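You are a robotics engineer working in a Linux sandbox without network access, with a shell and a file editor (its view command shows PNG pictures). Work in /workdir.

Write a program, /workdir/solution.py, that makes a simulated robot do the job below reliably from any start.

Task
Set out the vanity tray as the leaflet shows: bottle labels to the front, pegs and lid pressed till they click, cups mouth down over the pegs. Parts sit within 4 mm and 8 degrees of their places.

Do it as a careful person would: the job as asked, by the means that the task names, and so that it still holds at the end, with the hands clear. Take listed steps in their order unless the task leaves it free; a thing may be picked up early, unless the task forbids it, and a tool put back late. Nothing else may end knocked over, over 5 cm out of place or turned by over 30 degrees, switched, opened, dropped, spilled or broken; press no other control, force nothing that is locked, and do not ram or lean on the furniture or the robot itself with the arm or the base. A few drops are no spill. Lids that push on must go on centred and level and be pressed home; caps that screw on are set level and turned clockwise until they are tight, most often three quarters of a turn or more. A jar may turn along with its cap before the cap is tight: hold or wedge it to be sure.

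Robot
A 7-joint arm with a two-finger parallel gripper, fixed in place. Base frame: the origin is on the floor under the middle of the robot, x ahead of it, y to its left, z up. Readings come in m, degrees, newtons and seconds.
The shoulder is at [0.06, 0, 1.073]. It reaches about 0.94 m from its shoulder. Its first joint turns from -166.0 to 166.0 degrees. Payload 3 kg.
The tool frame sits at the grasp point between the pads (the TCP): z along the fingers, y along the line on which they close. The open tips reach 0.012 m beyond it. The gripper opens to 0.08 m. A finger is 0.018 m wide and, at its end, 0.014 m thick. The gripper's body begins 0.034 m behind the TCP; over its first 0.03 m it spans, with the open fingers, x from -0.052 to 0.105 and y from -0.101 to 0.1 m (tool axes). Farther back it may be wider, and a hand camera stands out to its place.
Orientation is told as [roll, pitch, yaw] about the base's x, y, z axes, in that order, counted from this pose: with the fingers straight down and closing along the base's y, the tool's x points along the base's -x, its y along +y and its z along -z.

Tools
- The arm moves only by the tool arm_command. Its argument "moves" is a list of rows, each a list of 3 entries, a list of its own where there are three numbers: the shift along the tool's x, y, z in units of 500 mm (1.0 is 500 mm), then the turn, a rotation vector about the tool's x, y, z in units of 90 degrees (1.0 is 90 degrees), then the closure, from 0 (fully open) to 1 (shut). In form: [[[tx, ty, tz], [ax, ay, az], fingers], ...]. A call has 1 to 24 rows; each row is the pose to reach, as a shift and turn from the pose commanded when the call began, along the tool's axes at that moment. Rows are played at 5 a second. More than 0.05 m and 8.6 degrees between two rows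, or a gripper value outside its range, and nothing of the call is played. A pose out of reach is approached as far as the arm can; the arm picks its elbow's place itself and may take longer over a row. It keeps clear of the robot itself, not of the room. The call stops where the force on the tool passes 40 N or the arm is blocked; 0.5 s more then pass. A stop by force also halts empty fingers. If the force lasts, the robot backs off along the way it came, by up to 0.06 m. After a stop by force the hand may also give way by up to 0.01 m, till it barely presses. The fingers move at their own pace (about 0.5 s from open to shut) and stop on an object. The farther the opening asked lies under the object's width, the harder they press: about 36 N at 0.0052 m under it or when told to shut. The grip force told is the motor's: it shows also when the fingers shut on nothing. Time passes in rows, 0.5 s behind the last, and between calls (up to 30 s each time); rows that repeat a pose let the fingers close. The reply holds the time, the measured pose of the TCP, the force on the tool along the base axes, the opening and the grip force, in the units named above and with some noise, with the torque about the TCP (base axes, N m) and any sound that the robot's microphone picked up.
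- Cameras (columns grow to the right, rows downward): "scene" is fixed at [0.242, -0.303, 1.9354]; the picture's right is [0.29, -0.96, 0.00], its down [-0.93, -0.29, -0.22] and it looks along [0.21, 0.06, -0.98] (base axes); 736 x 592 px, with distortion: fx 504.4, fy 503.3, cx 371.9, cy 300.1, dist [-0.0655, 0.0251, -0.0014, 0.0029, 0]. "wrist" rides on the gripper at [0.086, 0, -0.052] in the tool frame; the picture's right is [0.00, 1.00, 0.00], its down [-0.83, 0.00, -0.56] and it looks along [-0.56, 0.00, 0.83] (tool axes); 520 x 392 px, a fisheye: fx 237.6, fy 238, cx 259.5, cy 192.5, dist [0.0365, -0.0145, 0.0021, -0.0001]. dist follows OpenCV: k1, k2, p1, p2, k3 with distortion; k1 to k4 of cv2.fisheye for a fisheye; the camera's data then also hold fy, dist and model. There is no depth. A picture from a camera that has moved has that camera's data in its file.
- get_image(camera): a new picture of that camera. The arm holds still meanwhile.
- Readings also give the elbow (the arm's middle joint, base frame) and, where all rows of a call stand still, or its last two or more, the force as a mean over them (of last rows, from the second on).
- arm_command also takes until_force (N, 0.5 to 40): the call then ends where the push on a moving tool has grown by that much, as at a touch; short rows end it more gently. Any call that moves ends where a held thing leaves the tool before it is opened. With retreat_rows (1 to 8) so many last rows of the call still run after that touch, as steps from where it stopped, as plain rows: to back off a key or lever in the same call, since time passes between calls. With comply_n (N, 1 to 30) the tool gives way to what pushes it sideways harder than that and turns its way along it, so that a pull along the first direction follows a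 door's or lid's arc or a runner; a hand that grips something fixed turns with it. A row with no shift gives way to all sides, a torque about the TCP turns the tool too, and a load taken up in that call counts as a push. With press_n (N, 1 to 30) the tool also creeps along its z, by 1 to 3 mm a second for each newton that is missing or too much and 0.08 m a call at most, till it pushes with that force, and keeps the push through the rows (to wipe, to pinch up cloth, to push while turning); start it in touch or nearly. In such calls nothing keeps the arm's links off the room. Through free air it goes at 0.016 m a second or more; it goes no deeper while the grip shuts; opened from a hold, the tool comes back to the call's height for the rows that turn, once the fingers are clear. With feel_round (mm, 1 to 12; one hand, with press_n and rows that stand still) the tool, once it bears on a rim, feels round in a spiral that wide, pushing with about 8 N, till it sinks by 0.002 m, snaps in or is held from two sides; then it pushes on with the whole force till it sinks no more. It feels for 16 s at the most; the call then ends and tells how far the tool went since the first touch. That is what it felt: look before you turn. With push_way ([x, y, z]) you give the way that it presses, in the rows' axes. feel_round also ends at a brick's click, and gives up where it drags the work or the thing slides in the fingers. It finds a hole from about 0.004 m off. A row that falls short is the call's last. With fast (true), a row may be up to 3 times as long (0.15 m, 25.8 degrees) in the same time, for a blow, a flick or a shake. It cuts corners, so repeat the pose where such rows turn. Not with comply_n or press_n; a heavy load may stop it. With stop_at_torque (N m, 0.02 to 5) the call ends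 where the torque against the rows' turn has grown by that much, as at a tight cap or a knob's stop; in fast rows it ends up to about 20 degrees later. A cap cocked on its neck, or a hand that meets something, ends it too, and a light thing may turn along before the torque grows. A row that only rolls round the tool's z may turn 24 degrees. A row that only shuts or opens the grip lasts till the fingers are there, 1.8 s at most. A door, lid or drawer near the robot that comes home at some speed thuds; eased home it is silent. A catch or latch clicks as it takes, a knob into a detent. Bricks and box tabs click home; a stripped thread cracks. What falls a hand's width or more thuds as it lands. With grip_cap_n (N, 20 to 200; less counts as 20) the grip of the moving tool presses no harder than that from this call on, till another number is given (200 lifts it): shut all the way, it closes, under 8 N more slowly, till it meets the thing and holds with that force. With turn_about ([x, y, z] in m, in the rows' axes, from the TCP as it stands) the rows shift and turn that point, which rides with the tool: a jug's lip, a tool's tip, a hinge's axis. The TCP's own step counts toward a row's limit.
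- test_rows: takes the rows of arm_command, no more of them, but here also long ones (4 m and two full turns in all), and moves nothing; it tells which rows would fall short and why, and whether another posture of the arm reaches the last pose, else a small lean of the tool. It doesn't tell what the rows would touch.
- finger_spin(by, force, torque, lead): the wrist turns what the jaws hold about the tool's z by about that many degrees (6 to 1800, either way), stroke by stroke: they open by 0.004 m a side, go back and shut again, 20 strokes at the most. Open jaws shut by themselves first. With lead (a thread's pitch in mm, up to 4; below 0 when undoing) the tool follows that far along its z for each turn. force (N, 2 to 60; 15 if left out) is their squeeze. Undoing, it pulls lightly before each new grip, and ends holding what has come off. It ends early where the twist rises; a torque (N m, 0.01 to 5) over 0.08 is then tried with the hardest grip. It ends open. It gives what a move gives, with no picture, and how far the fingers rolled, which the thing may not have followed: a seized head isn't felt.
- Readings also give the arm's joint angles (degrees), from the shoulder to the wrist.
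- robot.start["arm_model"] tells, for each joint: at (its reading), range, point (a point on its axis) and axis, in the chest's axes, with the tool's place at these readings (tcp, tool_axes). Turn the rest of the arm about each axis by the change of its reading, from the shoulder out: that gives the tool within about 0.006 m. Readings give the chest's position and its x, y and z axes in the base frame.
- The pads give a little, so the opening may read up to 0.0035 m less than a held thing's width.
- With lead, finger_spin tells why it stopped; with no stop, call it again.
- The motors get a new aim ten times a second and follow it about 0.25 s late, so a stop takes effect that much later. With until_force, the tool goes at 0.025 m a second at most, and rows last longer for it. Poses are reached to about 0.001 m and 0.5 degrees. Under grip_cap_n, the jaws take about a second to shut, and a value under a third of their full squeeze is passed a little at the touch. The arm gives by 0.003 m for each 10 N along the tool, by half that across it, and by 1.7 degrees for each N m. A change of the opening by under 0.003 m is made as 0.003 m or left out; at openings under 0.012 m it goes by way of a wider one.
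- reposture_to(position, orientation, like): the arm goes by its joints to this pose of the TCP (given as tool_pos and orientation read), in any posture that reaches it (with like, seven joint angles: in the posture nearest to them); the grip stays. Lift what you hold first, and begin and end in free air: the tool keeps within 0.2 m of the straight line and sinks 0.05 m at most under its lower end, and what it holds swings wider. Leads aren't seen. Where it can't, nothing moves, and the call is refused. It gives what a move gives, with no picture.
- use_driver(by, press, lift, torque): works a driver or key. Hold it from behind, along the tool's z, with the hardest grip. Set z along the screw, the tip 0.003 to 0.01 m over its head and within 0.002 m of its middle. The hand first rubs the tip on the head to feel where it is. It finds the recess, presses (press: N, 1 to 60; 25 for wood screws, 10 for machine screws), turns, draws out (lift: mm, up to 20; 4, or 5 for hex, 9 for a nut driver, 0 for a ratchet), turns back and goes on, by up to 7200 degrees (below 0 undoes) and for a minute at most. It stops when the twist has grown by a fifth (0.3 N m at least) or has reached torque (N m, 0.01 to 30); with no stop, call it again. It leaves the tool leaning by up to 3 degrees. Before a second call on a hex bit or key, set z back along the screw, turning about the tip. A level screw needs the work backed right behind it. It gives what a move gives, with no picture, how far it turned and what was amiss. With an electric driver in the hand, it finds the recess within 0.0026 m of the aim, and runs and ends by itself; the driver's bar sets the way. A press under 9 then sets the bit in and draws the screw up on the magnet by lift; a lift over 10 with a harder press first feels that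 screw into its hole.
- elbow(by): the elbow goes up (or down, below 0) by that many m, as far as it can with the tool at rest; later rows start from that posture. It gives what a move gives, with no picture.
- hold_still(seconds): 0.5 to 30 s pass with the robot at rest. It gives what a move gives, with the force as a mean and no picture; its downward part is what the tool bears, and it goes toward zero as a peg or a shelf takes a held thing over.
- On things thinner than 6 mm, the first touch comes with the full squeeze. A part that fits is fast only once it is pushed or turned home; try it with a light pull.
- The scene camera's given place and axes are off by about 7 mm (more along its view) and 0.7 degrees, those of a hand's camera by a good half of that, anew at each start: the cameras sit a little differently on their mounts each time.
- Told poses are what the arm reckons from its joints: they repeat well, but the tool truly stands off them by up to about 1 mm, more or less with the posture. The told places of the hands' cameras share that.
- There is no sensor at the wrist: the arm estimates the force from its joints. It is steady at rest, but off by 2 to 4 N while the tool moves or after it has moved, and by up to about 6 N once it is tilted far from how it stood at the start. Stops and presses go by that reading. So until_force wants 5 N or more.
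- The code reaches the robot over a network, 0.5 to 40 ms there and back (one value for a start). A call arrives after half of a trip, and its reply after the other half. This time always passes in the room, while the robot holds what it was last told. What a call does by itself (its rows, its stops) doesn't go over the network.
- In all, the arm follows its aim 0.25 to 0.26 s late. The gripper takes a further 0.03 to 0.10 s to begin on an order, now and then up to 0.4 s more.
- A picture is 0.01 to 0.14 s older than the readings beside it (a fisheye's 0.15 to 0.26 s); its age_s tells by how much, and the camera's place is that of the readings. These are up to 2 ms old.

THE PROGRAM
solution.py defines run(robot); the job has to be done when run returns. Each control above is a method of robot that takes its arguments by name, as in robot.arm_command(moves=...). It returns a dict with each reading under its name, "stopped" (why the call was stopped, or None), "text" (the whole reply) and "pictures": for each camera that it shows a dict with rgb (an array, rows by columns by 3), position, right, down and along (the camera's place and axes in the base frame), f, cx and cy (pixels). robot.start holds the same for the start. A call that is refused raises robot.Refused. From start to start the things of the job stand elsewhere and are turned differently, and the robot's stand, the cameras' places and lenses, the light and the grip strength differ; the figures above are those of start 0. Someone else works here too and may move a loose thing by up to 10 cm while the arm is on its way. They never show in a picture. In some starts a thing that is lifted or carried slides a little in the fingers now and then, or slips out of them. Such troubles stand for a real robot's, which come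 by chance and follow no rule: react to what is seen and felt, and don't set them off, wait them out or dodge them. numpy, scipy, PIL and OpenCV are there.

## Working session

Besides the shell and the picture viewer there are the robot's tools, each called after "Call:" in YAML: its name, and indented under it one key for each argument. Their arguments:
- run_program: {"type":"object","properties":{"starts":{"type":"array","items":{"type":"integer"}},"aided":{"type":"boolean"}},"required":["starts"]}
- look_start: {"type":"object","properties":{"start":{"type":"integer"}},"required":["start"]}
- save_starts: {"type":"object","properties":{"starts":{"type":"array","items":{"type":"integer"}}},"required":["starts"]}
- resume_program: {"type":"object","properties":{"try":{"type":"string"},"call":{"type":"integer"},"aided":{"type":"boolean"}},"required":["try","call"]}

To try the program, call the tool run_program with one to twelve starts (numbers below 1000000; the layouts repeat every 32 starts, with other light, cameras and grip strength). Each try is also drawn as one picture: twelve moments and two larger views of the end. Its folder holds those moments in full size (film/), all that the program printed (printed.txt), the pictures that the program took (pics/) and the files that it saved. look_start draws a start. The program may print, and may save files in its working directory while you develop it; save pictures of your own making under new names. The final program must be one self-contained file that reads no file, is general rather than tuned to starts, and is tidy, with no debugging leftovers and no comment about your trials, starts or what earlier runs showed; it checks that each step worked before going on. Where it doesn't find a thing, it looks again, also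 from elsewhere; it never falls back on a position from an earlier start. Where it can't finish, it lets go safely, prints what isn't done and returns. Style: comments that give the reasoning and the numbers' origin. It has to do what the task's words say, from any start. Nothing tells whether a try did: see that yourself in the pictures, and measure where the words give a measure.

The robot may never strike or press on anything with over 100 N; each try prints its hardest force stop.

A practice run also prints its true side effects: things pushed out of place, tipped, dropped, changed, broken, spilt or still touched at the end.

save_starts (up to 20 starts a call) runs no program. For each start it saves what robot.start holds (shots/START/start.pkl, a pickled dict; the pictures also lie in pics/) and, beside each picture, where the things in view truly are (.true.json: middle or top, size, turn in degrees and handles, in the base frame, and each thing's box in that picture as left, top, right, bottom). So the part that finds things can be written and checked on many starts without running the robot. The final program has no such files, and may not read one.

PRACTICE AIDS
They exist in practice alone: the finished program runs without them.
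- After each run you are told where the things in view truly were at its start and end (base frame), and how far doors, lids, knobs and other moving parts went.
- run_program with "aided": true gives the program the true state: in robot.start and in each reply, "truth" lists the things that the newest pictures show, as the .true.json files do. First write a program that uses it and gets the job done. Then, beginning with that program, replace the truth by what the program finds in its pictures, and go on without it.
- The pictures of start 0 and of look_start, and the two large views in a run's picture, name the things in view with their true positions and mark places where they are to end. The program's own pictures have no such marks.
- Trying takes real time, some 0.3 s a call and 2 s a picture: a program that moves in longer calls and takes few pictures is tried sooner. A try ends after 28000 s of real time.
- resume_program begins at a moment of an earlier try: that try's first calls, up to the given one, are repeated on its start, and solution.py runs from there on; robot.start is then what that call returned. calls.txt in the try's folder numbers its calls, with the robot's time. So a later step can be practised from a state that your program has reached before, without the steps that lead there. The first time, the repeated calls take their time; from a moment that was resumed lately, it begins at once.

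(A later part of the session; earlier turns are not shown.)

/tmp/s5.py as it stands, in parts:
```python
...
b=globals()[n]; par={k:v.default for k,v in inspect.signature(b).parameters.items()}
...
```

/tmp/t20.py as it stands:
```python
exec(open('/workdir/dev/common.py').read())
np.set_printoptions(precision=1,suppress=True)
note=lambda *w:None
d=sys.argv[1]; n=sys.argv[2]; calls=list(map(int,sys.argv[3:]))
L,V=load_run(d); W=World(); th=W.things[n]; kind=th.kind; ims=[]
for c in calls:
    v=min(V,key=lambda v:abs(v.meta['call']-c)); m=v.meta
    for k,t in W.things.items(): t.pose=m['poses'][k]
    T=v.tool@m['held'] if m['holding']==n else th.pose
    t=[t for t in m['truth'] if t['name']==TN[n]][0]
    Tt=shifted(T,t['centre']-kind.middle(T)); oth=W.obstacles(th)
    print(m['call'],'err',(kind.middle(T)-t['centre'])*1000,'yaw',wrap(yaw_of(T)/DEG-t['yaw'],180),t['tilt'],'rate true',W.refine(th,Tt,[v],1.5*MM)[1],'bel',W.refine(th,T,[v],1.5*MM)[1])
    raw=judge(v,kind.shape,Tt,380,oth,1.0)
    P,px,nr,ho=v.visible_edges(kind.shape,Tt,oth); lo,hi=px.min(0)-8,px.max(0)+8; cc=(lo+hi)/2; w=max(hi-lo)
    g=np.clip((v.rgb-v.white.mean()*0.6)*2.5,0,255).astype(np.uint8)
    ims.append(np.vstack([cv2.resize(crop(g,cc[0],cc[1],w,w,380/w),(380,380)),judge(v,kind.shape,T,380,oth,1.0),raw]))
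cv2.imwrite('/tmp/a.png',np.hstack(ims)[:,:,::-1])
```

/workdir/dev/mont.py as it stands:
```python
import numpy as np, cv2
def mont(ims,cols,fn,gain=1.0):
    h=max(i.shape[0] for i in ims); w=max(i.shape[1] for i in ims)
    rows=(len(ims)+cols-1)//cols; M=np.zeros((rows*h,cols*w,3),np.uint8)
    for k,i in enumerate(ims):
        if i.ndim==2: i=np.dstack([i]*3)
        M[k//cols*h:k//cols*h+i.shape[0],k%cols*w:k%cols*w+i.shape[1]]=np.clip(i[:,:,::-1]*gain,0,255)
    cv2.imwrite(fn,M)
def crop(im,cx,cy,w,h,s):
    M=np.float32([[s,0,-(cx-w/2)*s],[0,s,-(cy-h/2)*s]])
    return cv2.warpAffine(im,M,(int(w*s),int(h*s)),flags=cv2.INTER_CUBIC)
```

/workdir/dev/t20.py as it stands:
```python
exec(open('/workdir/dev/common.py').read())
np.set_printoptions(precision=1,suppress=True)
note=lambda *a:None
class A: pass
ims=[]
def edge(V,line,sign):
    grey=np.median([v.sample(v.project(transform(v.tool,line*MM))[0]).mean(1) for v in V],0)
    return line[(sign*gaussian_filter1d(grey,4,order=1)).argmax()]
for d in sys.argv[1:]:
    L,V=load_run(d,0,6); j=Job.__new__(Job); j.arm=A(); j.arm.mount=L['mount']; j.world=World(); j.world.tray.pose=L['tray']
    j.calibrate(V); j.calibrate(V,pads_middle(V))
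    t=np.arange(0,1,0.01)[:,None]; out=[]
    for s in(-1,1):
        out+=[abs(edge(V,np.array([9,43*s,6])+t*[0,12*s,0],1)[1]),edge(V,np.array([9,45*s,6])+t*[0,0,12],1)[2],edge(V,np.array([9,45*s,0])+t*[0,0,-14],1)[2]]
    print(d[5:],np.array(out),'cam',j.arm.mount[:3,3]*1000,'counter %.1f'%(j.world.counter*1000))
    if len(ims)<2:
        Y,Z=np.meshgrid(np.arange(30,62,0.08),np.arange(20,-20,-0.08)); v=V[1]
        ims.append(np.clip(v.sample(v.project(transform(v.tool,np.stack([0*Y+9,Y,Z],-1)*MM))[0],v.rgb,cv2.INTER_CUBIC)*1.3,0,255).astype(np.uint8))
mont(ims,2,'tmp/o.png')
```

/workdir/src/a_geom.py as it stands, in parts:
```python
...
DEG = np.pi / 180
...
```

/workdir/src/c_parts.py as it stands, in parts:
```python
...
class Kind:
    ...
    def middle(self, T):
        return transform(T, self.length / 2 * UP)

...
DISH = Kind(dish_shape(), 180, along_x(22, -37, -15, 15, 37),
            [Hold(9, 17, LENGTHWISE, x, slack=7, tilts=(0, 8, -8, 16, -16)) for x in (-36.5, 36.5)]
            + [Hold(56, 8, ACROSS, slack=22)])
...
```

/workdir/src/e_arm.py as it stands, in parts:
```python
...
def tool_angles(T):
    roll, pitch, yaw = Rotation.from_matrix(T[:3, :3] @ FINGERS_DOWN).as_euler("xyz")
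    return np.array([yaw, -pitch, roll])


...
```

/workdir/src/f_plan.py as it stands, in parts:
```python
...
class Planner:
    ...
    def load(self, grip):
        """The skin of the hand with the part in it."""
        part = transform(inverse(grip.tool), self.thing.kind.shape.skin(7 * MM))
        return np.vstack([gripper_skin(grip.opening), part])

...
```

View /tmp/a.png

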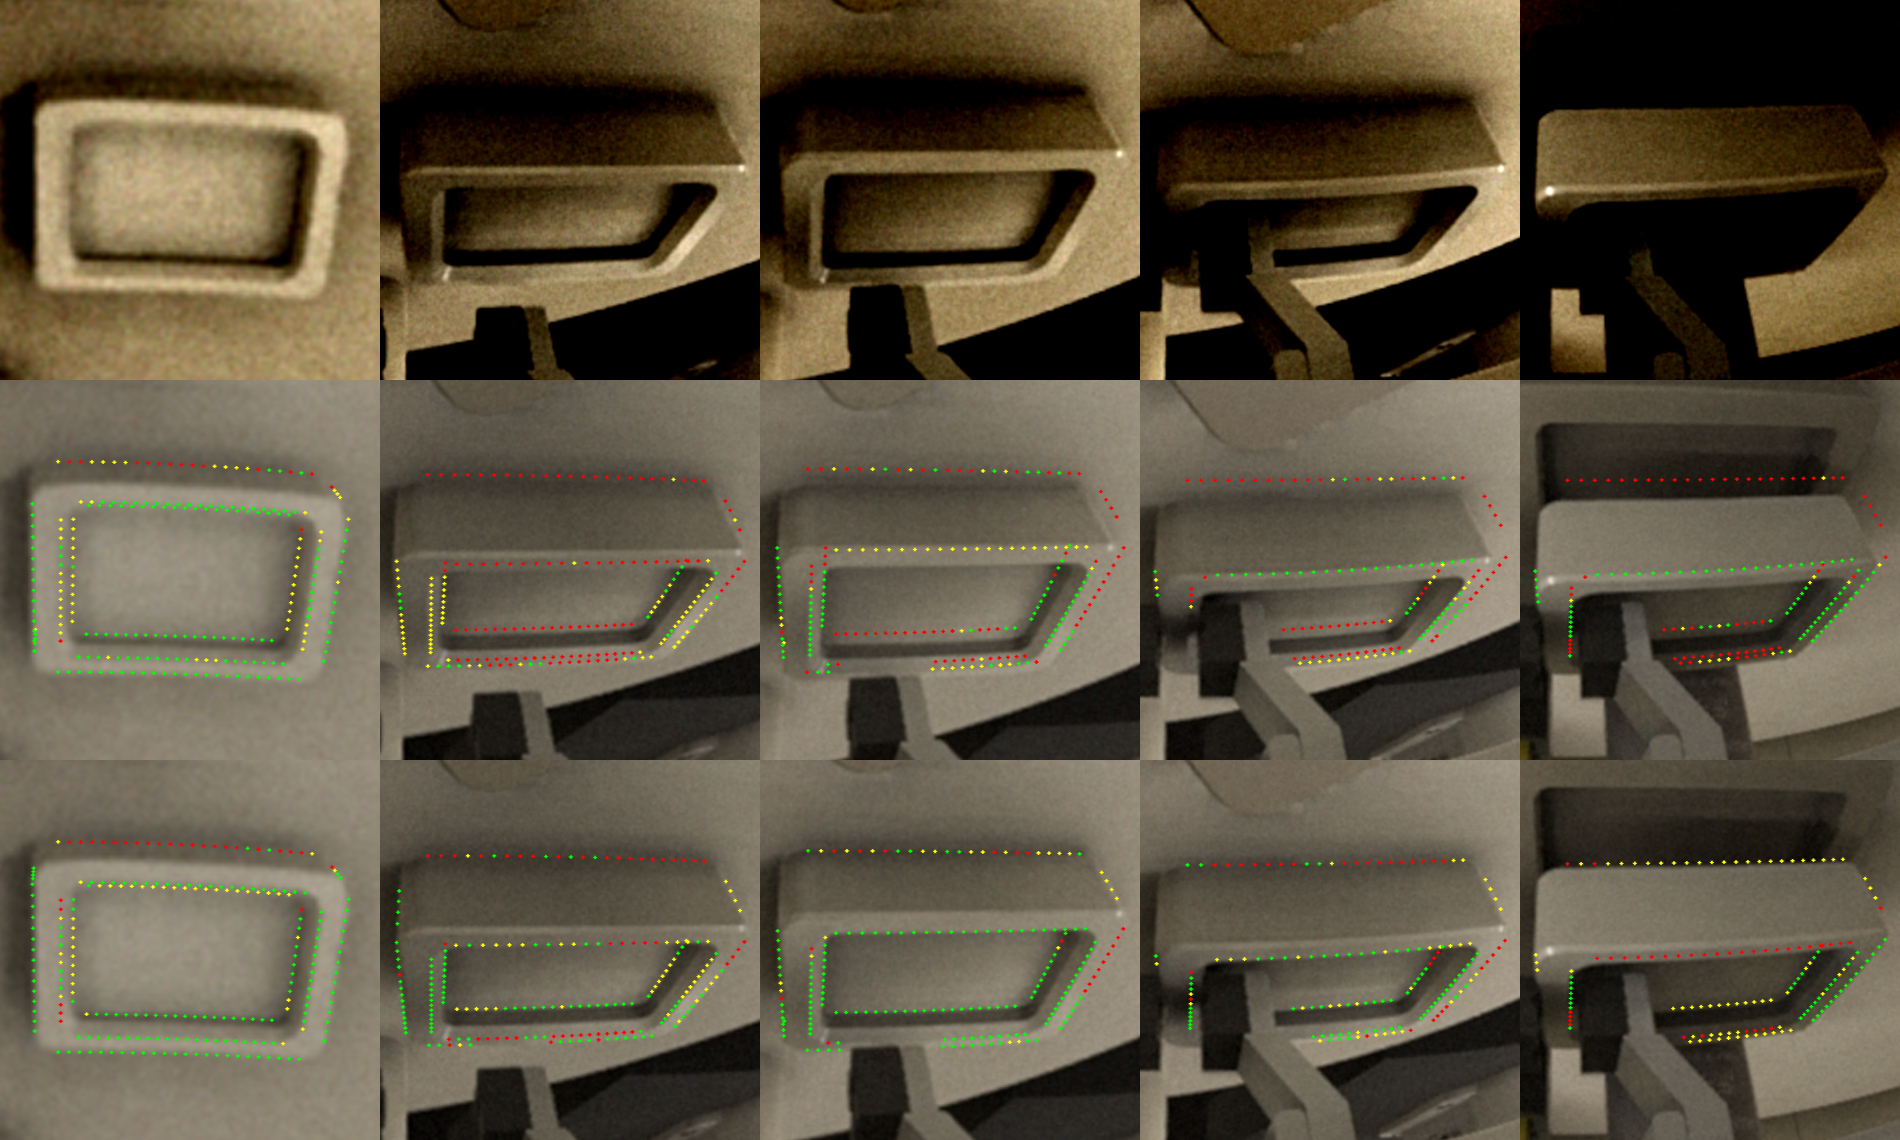

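```bash
cd /workdir; cat > /tmp/t21.py <<'E'
exec(open('/workdir/dev/common.py').read())
np.set_printoptions(precision=1,suppress=True)
for d in sys.argv[1:]:
    L=pickle.load(open(d+'/log.pkl','rb')); P=L['pics']; idx=[i for i,m in enumerate(P) if m['holding']=='soap']
    if not idx: continue
    out=[]; last=idx[-1]
    R=P[last]['poses']['dish'][:3,:3].T
    for m in P[last-1:last+3]+[P[-1],P[-2]]:
        tr={t['name']:t for t in m['truth'] or [] if 'centre' in t}
        if 'lavender soap' in tr and 'china soap dish' in tr:
            s,di=tr['lavender soap'],tr['china soap dish']
            out.append('%d %s t%d'%(m['call'],(R@(np.array(s['centre'])-di['centre'])*1000)[:2],s['tilt']))
    m=P[last]; tr={t['name']:t for t in m['truth'] or [] if 'centre' in t}
    print(d[5:],'w%d'%(m['width']*1000),'tilt %d'%(tool_angles(m['tool'])[1]/DEG),'dish err',(R@(DISH.middle(m['poses']['dish'])-tr['china soap dish']['centre'])*1000)[:2] if 'china soap dish' in tr else None,'toolx',(R@m['tool'][:3,0])[:2],' | '.join(out[1:4]))
E
python3 /tmp/t21.py runs/040_* runs/039_*; python3 /tmp/t20.py runs/040_start171 soap 440 446 448 450 >/dev/null; cp /tmp/a.png /tmp/b.png;  python3 /tmp/t20.py runs/040_start172 soap 377 385 389 395; python3 -c "
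import cv2,numpy as np
a=cv2.imread('/tmp/b.png');b=cv2.imread('/tmp/a.png');cv2.imwrite('/tmp/a.png',np.vstack([a[380:],b[380:]]))"
```

```text
040_start160 w53 tilt 24 dish err [-0.4 -1.3] toolx [0.  0.9] 364 [ 0. -1.] t0 | 370 [0. 0.] t0 | 372 [0. 0.] t0
040_start161 w53 tilt 8 dish err [-0.4 -0.1] toolx [0. 1.] 389 [-0.7  0.7] t0 | 395 [0. 0.] t0 | 397 [0. 0.] t0
040_start162 w53 tilt 15 dish err [-0.6 -0.5] toolx [-0.  1.] 384 [0.7 0.7] t0 | 389 [0. 0.] t0 | 392 [0. 0.] t0
040_start163 w53 tilt 16 dish err [-0.1  0.2] toolx [-0. -1.] 372 [0. 0.] t0 | 378 [ 1. -1.] t0 | 382 [ 1. -1.] t0
040_start166 w53 tilt 15 dish err [ 0.5 -0.7] toolx [-0.  1.] 370 [ 0.7 -0.7] t0 | 376 [0.7 0.7] t0 | 380 [0.7 0.7] t0
040_start168 w53 tilt 15 dish err [-0.5 -1.1] toolx [-0.  1.] 660 [0.7 0.7] t0 | 666 [0. 0.] t0 | 669 [0. 0.] t0
040_start169 w53 tilt 16 dish err [ 0.3 -1. ] toolx [-0.  1.] 512 [0. 0.] t0 | 518 [0. 0.] t0 | 520 [0. 0.] t0
040_start170 w53 tilt 15 dish err [0.  0.7] toolx [ 0. -1.] 429 [0. 0.] t3 | 435 [-0.  -1.4] t0 | 438 [-0.  -1.4] t0
040_start171 w53 tilt 16 dish err [0.6 0. ] toolx [-0. -1.] 440 [0. 0.] t1 | 446 [-4.2 -0. ] t0 | 448 [-4.2 -0. ] t0
040_start172 w53 tilt 15 dish err [-0.1  1.2] toolx [-0. -1.] 389 [0. 0.] t0 | 395 [-1.4 -2.8] t0 | 400 [-1.4 -2.8] t0
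040_start174 w53 tilt 8 dish err [-0.9  0.4] toolx [-0. -1.] 406 [-1.4 -0. ] t0 | 412 [-0.7 -0.7] t0 | 415 [-0.7 -0.7] t0
040_start175 w53 tilt 16 dish err [0.6 1.3] toolx [-0. -1.] 440 [0. 0.] t0 | 445 [0. 0.] t0 | 450 [0. 0.] t0
039_start132 w53 tilt 15 dish err [0.8 0.3] toolx [-0. -1.] 392 [-0.   1.4] t0 | 398 [-0.   1.4] t0 | 400 [-0.   1.4] t0
039_start133 w53 tilt 15 dish err [ 0.4 -0.2] toolx [0. 1.] 373 [ 1.4 -0. ] t0 | 379 [ 1.4 -0. ] t0 | 383 [ 1.4 -0. ] t0
039_start134 w53 tilt 15 dish err [ 0.2 -0.1] toolx [0. 1.] 461 [ 0.7 -0.7] t0 | 467 [0. 0.] t0 | 471 [0. 0.] t0
039_start135 w53 tilt 15 dish err [-1.2  0.7] toolx [-0.  1.] 507 [0. 0.] t0 | 513 [0. 0.] t0 | 516 [0. 0.] t0
039_start136 w53 tilt 23 dish err [-0.8  2.3] toolx [0.  0.9] 436 [-1.4  1.4] t10 | 443 [-0.7  2.1] t11 | 446 [-0.7  2.1] t11
039_start137 w53 tilt 8 dish err [ 0.3 -0.1] toolx [0. 1.] 498 [ 0.7 -0.7] t1 | 504 [ 0.  -1.4] t0 | 506 [ 0.  -1.4] t0
039_start140 w53 tilt 15 dish err [0.8 2.3] toolx [ 0. -1.] 407 [1.4 0. ] t0 | 413 [ 0.  -1.4] t0 | 418 [ 0.  -1.4] t0
039_start141 w53 tilt 0 dish err [-0.1  0. ] toolx [0. 1.] 365 [-0.   4.2] t1 | 371 [0.7 3.5] t0 | 374 [0.7 3.5] t0
039_start145 w53 tilt 8 dish err [0.8 1.6] toolx [-0. -1.] 498 [ 0. -1.] t1 | 504 [ 0. -2.] t0 | 506 [ 0. -2.] t0
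039_start146 w53 tilt 24 dish err [0.7 0.6] toolx [-0.   0.9] 399 [-0.   2.8] t0 | 406 [0.7 2.1] t0 | 409 [0.7 2.1] t0
039_start148 w53 tilt 15 dish err [-0.  -0.4] toolx [-0. -1.] 452 [0. 0.] t0 | 458 [0.  1.4] t0 | 460 [0.  1.4] t0
039_start149 w53 tilt 16 dish err [-0.1 -0.1] toolx [0. 1.] 588 [-0.   1.4] t0 | 594 [0. 0.] t0 | 598 [0. 0.] t0
377 err [-0.3  1.3  0.3] yaw -0.9474578168153016 0 rate true 0.7591684 bel 0.75945795
387 err [0.8 0.3 1.5] yaw -0.46597868293031297 0 rate true 0.32652476 bel 0.2181236
389 err [1.1 0.5 1.8] yaw -0.46597868293031297 0 rate true 0.16653879 bel 0.17743438
395 err [3.7 2.6 1. ] yaw -0.12613091416864108 0 rate true 0.55248934 bel 0.24892257
```

View /tmp/a.png

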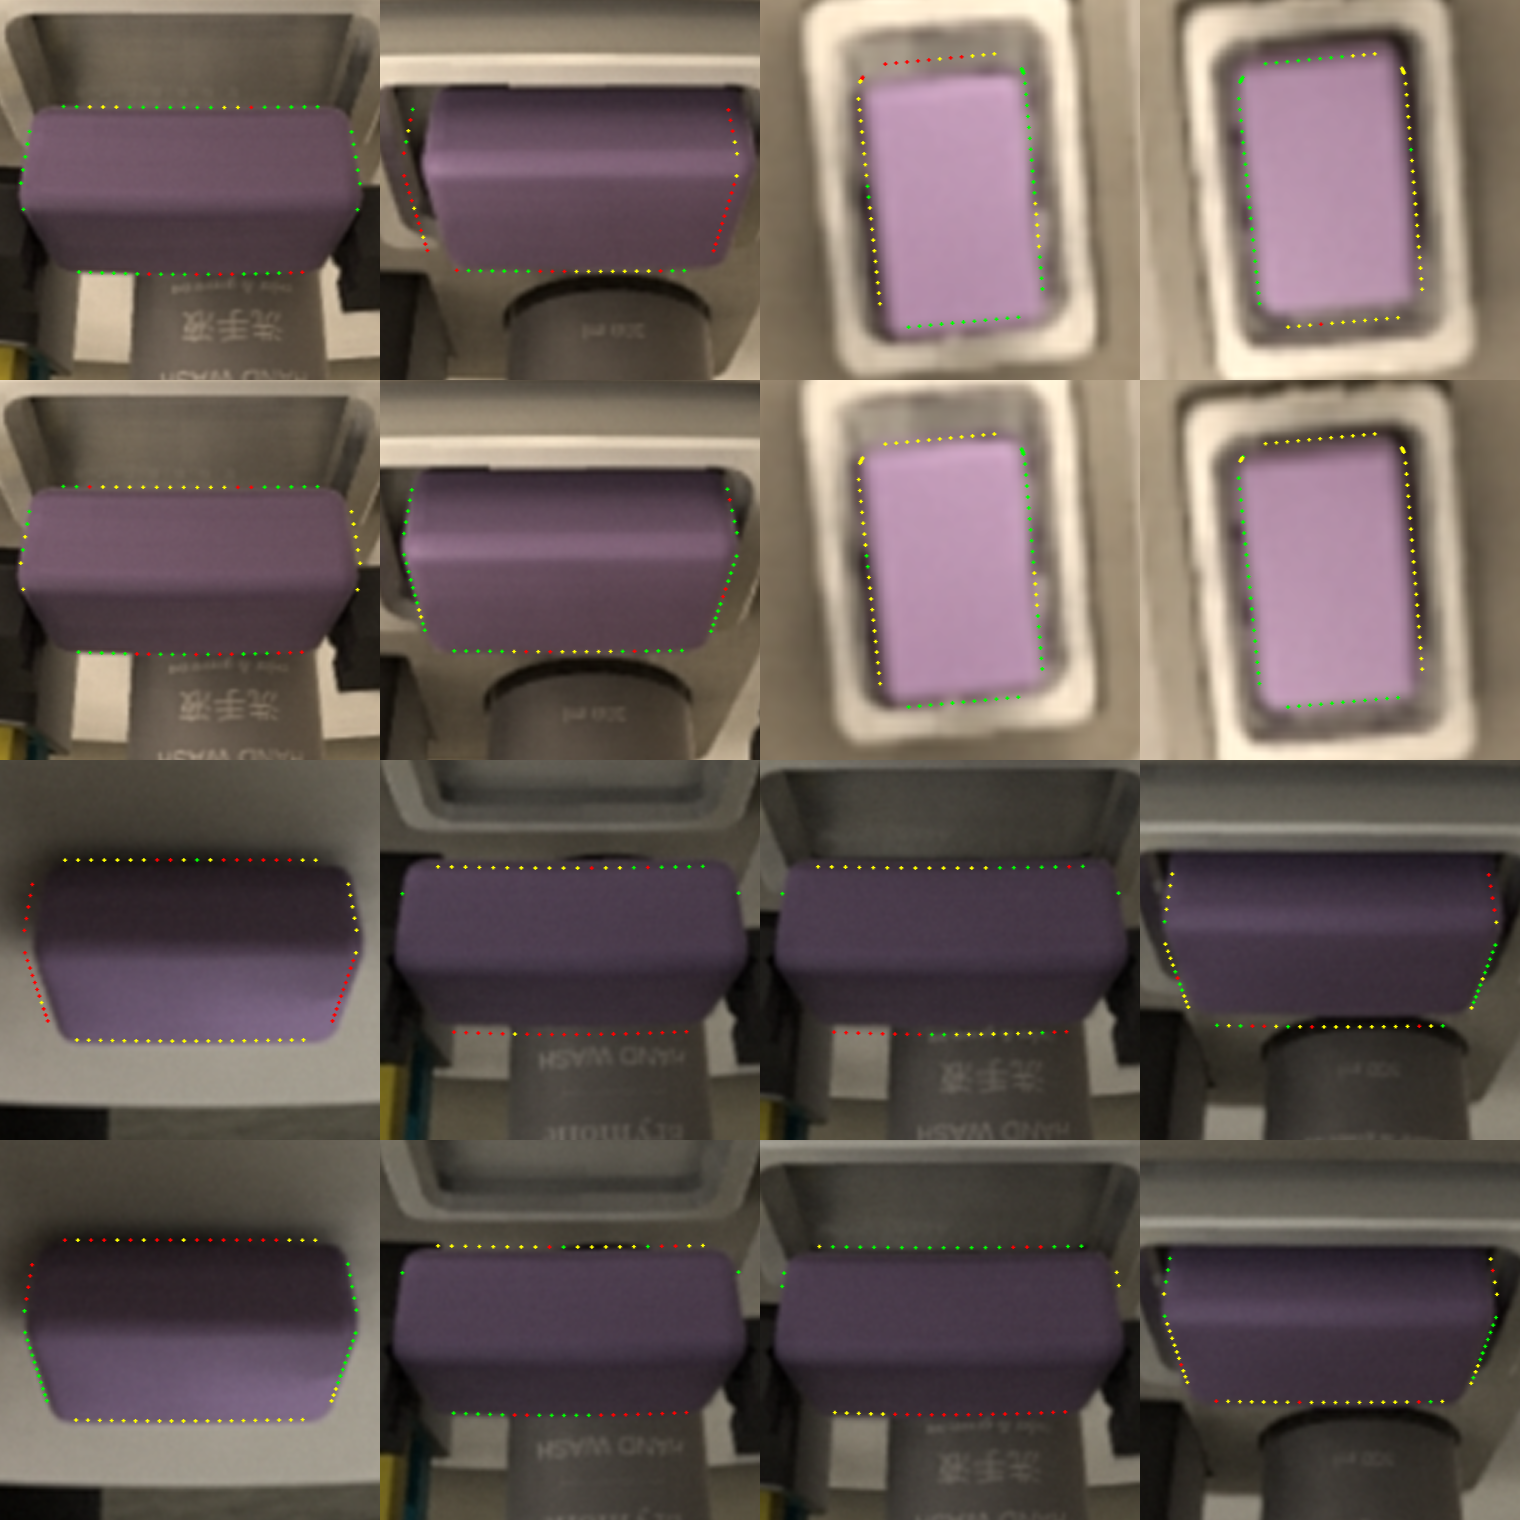

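```bash
cd /workdir; cat src/e_arm.py | sed -n 120,245p; for d in runs/040_* runs/039_*; do echo $d $(awk '/^soap seat/{p=1} /^shampoo/{p=0} p' $d/notes.txt | grep lowered | tail -1); done; python3 - <<'E'
import pickle,numpy as np
for d,a in (('runs/040_start171',441),('runs/040_start172',390)):
    L=pickle.load(open(d+'/log.pkl','rb'))
    for i in range(a-1,a+5):
        n,kw,o=L['calls'][i]; print(i+1,n,len(kw.get('moves',[])),{k:v for k,v in kw.items() if k!='moves'},o.get('tool_pos'),o.get('ft_force'),o.get('width'),str(o.get('stopped'))[:150])
E
```

```text
        middle = (self.low + self.high) / 2
        joints = middle + wrap(joints - middle)
        room = np.minimum(joints - self.low, self.high - joints)
        return joints, (miss < 0.5 * MM) & (room.min(1) > spare * 4 * DEG) & (room[:, 6] > spare * 10 * DEG)

    def wrist_points(self, joints):
        """Points on the underside of the wrist housing and the forearm, taken as a row of balls."""
        _, _, points, axes = self.forward(joints)
        ball = np.vstack([circle(np.cos(a), -np.sin(a), sides=n)
                          for a, n in ((0, 12), (0.6, 10), (1.1, 6), (np.pi / 2, 1))])
        # How far back along the forearm, how far to its side, and the radius (m).
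        balls = [(0, -0.01, 0.054), (0, 0.04, 0.056), (0, 0.085, 0.056), (0.06, 0.09, 0.045),
                 (0.13, 0.07, 0.045), (0.2, 0.02, 0.06), (0.27, 0, 0.062)]
        return np.concatenate([(points[:, 5] - back * axes[:, 4] + side * axes[:, 5])[:, None]
                               + radius * ball for back, side, radius in balls], 1)


class Arm:
    """Moves the tool through poses given in the base frame, and takes the hand's pictures."""

    def __init__(self, robot):
        self.robot = robot
        self.chain = Chain(robot.start)
        self.state = robot.start
        self.opening = self.width       # what the fingers are asked for with the next rows
        self.aimed = self.tool          # the commanded pose, from which the next rows count
        self.clicked = False
        told = robot.start["pictures"]["wrist"]
        axes = Rotation.from_matrix(np.transpose([told["right"], told["down"], told["along"]]))
        self.mount = inverse(self.tool) @ pose(told["position"], axes.as_matrix())

    @property
    def tool(self):
        roll, pitch, yaw = np.radians(self.state["orientation"])
        return pose(self.state["tool_pos"], tool_axes(yaw, -pitch, roll))

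    @property
    def joints(self):
        return np.radians(self.state["joint angles"])

    @property
    def width(self):
        return self.state["width"]

    @property
    def alarmed(self):
        """Whether the last call ended because the fingers felt nothing between them any more."""
        return "left the tool" in (self.state["stopped"] or "")

    def look(self):
        # The camera's told pose and the tool's disagree by a millimetre or two. It is the tool
        # that has to get somewhere, so the camera's pose is reckoned from the tool's.
        picture = self.robot.get_image(camera="wrist")["pictures"]["wrist"]
        return View(picture, self.tool, self.mount, self.width)

    def raised(self, height):
        return shifted(self.aimed, height * UP)

    def command(self, poses, **options):
        """Plays one row for each pose; tells whether it got to the last one unstopped."""
        closure = float(np.clip(1 - self.opening / FULL_OPENING, 0, 1))
        steps = np.array([inverse(self.aimed) @ T for T in poses])
        shifts, turns = steps[:, :3, 3] / 0.5, Rotation.from_matrix(steps[:, :3, :3]).as_rotvec() / (90 * DEG)
        try:
            self.state = self.robot.arm_command(
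                moves=[[shift, turn, closure] for shift, turn in zip(shifts.tolist(), turns.tolist())], **options)
        except self.robot.Refused as refusal:
            raise Trouble(f"the arm refused a move ({refusal})") from None
        self.clicked |= any(sound in str(self.state.get("heard")) for sound in ("snap", "click"))
        stop, tool = self.state["stopped"] or "", self.tool
        # No reading tells the commanded pose, and the joints stick, so that the measured one strays
        # from it by some tenths of a millimetre. It is reckoned from both: the longer the move,
        # the less the rows are to be trusted.
        reckoned, trust = poses[-1], 0.75 - np.linalg.norm(steps[-1][:3, 3]) / 0.2
        if "on the row's line" in stop:
            line = [between(A, B, share) for A, B in zip([self.aimed] + poses, poses) for share in np.linspace(0, 1, 9)]
            reckoned = min(line, key=lambda T: np.linalg.norm(T[:3, 3] - tool[:3, 3]))
        elif stop or gap(tool, reckoned)[0] > 2 * MM:
            trust = 0
        self.aimed = between(tool, reckoned, max(trust, 0))
        distance, angle = gap(tool, poses[-1])
        return not stop and distance < 8 * MM and angle < 3 * DEG

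    def follow(self, poses, stride=0.045, **options):
        """Goes straight from pose to pose; tells whether it got to the last one unstopped."""
        path = []
        for A, B in zip([self.aimed] + poses, poses):
            distance, angle = gap(A, B)
            count = int(max(distance / stride, angle / (8.1 * DEG))) + 1
            path += [between(A, B, share) for share in np.arange(1, count + 1) / count]
        path.append(path[-1])   # a still row, so that the next picture, which is old, shows no motion
        return all(self.command(path[first:first + 24], **options) for first in range(0, len(path), 24))

    def set_opening(self, opening, **options):
        self.opening = opening
        self.command([self.aimed] * 2, **options)

    def feel_round(self, force, spiral):
        """Feels round on a rim for the hole, and then presses straight down."""
        self.command([self.aimed] * 24, press_n=force, feel_round=spiral, push_way=(-self.aimed[2, :3]).tolist())

    def rest(self, seconds):
        self.state = self.robot.hold_still(seconds=seconds)

    def reposture(self, T, joints):
        """Goes by its joints to this pose, in a posture like this one; tells whether it could."""
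        yaw, tilt, roll = np.degrees(tool_angles(T)).tolist()
        try:
            self.state = self.robot.reposture_to(position=T[:3, 3].tolist(), orientation=[roll, -tilt, yaw],
                                                 like=np.degrees(joints).tolist())
        except self.robot.Refused:
            return False
        self.aimed = self.tool
        return True

    def tidy_posture(self):
        """Goes back to the posture that the plans assume, since the wrist's housing swings with
        the elbow. With joint steps of 30 degrees, the tool strays by about 8 mm on the way."""
        for _ in range(3):
            joints, reached = self.chain.solve(self.tool[None])
            drift = joints[0] - self.joints
            swing = np.linalg.norm(self.chain.wrist_points(joints) - self.chain.wrist_points(self.joints[None]), axis=2)
            if not reached[0] or swing.max() < 0.02:
                return
            if not self.reposture(self.tool, self.joints + drift / max(np.abs(drift).max() / (30 * DEG), 1)):
                return      # the posture that it has reaches this pose as well
runs/040_start160 lowered [0. 0.] [-0.1 -0.1 -0.5] of 8.0 [-1.7, 0.5, 1.4] 367
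runs/040_start161 lowered [0. 0.] [ 0.2 0.6 -0.7] of 8.0 [-0.3, -0.2, 4.0] 392
runs/040_start162 lowered [0. 0.] [ 0.4 0.5 -0.8] of 8.0 [-2.1, 0.7, 5.7] 386
runs/040_start163 lowered [0. 0.] [ 0.1 -0.4 -0.6] of 8.0 [0.4, -0.2, 0.5] 375
runs/040_start166 lowered [0. 0.] [ 0.1 -0.2 -0.5] of 8.0 [-0.9, -0.9, 1.2] 373
runs/040_start168 lowered [0. 0.] [ 0.1 0.8 -0.5] of 8.0 [0.7, -0.2, 1.1] 663
runs/040_start169 lowered [0. 0.] [ 0. -0.1 -1. ] of 8.0 [-1.3, -1.3, 2.2] 515
runs/040_start170 lowered [0. 0.] [-0. -0.2 1. ] of 8.0 [-0.1, 2.7, 2.1] 432
runs/040_start171 lowered [0. 0.] [ 0.2 0.7 -0.6] of 8.0 [-1.7, -1.2, 6.7] 443
runs/040_start172 lowered [0. 0.] [-0. 0.1 -0.5] of 8.0 [0.3, 0.1, 6.9] 392
runs/040_start174 lowered [0. 0.] [ 0.3 0.3 -0.8] of 8.0 [-0.4, -0.9, 0.1] 409
runs/040_start175 lowered [0. 0.] [ 0.2 -0.5 -0.8] of 8.0 [-0.2, -0.6, 3.0] 442
runs/039_start132 lowered [0. 0.] [ 0.7 -0. 0.4] of 8.0 [0.4, -0.4, 2.5] 395
runs/039_start133 lowered [0. 0.] [-0.8 0.1 0.8] of 8.0 [0.8, -1.2, -1.7] 376
runs/039_start134 lowered [0. 0.] [-0. 0.4 0.1] of 8.0 [0.6, 1.2, 0.3] 464
runs/039_start135 lowered [0. 0.] [0.4 0.3 0.2] of 8.0 [2.4, 0.6, 2.3] 510
runs/039_start136 lowered [0. 0.] [0.1 0.1 6.9] of 8.0 [-0.3, 1.0, 1.3] 440
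runs/039_start137 lowered [0. 0.] [0.2 0.1 0.9] of 8.0 [-0.2, -0.4, 1.2] 501
runs/039_start140 lowered [0. 0.] [ 0.2 -0.1 -0.2] of 8.0 [0.8, 2.9, 0.3] 410
runs/039_start141 lowered [0. 0.] [ 0.3 0.2 -0.8] of 8.0 [0.0, -1.2, 1.7] 368
runs/039_start145 lowered [0. 0.] [ 0.5 0.1 -0.4] of 8.0 [-0.9, 0.2, 1.7] 501
runs/039_start146 lowered [0. 0.] [-1. -0.9 0.5] of 8.0 [-2.2, 0.1, 2.0] 403
runs/039_start148 lowered [0. 0.] [ 0.4 -0.2 0.6] of 8.0 [1.6, -0.1, 1.5] 455
runs/039_start149 lowered [0. 0.] [0.5 0.3 0.1] of 8.0 [1.3, -0.7, 2.5] 591
441 arm_command 2 {} [0.4186, 0.2978, 0.8072] [-1.4, -0.4, 1.0] 0.0532 None
442 arm_command 16 {'until_force': 6} [0.418, 0.2983, 0.7866] [-1.1, -0.9, 3.3] 0.0532 stopped in row 16: the force on the tool changed by as much as was asked; the commanded pose now lies on the row's line, as far along as the tool got
443 arm_command 4 {'until_force': 6} [0.4182, 0.2983, 0.7865] [-1.7, -1.2, 6.7] 0.0532 None
444 arm_command 2 {} [0.4178, 0.2981, 0.7861] [-2.2, -0.6, 5.2] 0.0661 None
445 arm_command 4 {} [0.4179, 0.2977, 0.8151] [-1.5, 0.0, 0.9] 0.0661 None
446 get_image 0 {'camera': 'wrist'} None None None None
390 arm_command 2 {} [0.5171, 0.3959, 0.8085] [1.9, 2.0, 0.2] 0.053 None
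391 arm_command 16 {'until_force': 6} [0.5164, 0.396, 0.7881] [1.0, -0.9, 1.7] 0.053 stopped in row 14: the force on the tool changed by as much as was asked; the commanded pose now lies on the row's line, as far along as the tool got
392 arm_command 4 {'until_force': 6} [0.5167, 0.3959, 0.7878] [0.3, 0.1, 6.9] 0.053 None
393 arm_command 2 {} [0.5166, 0.3958, 0.7879] [0.8, -0.1, 1.4] 0.066 None
394 arm_command 4 {} [0.5169, 0.3963, 0.8153] [0.7, -0.3, -0.3] 0.066 None
395 get_image 0 {'camera': 'wrist'} None None None None
```

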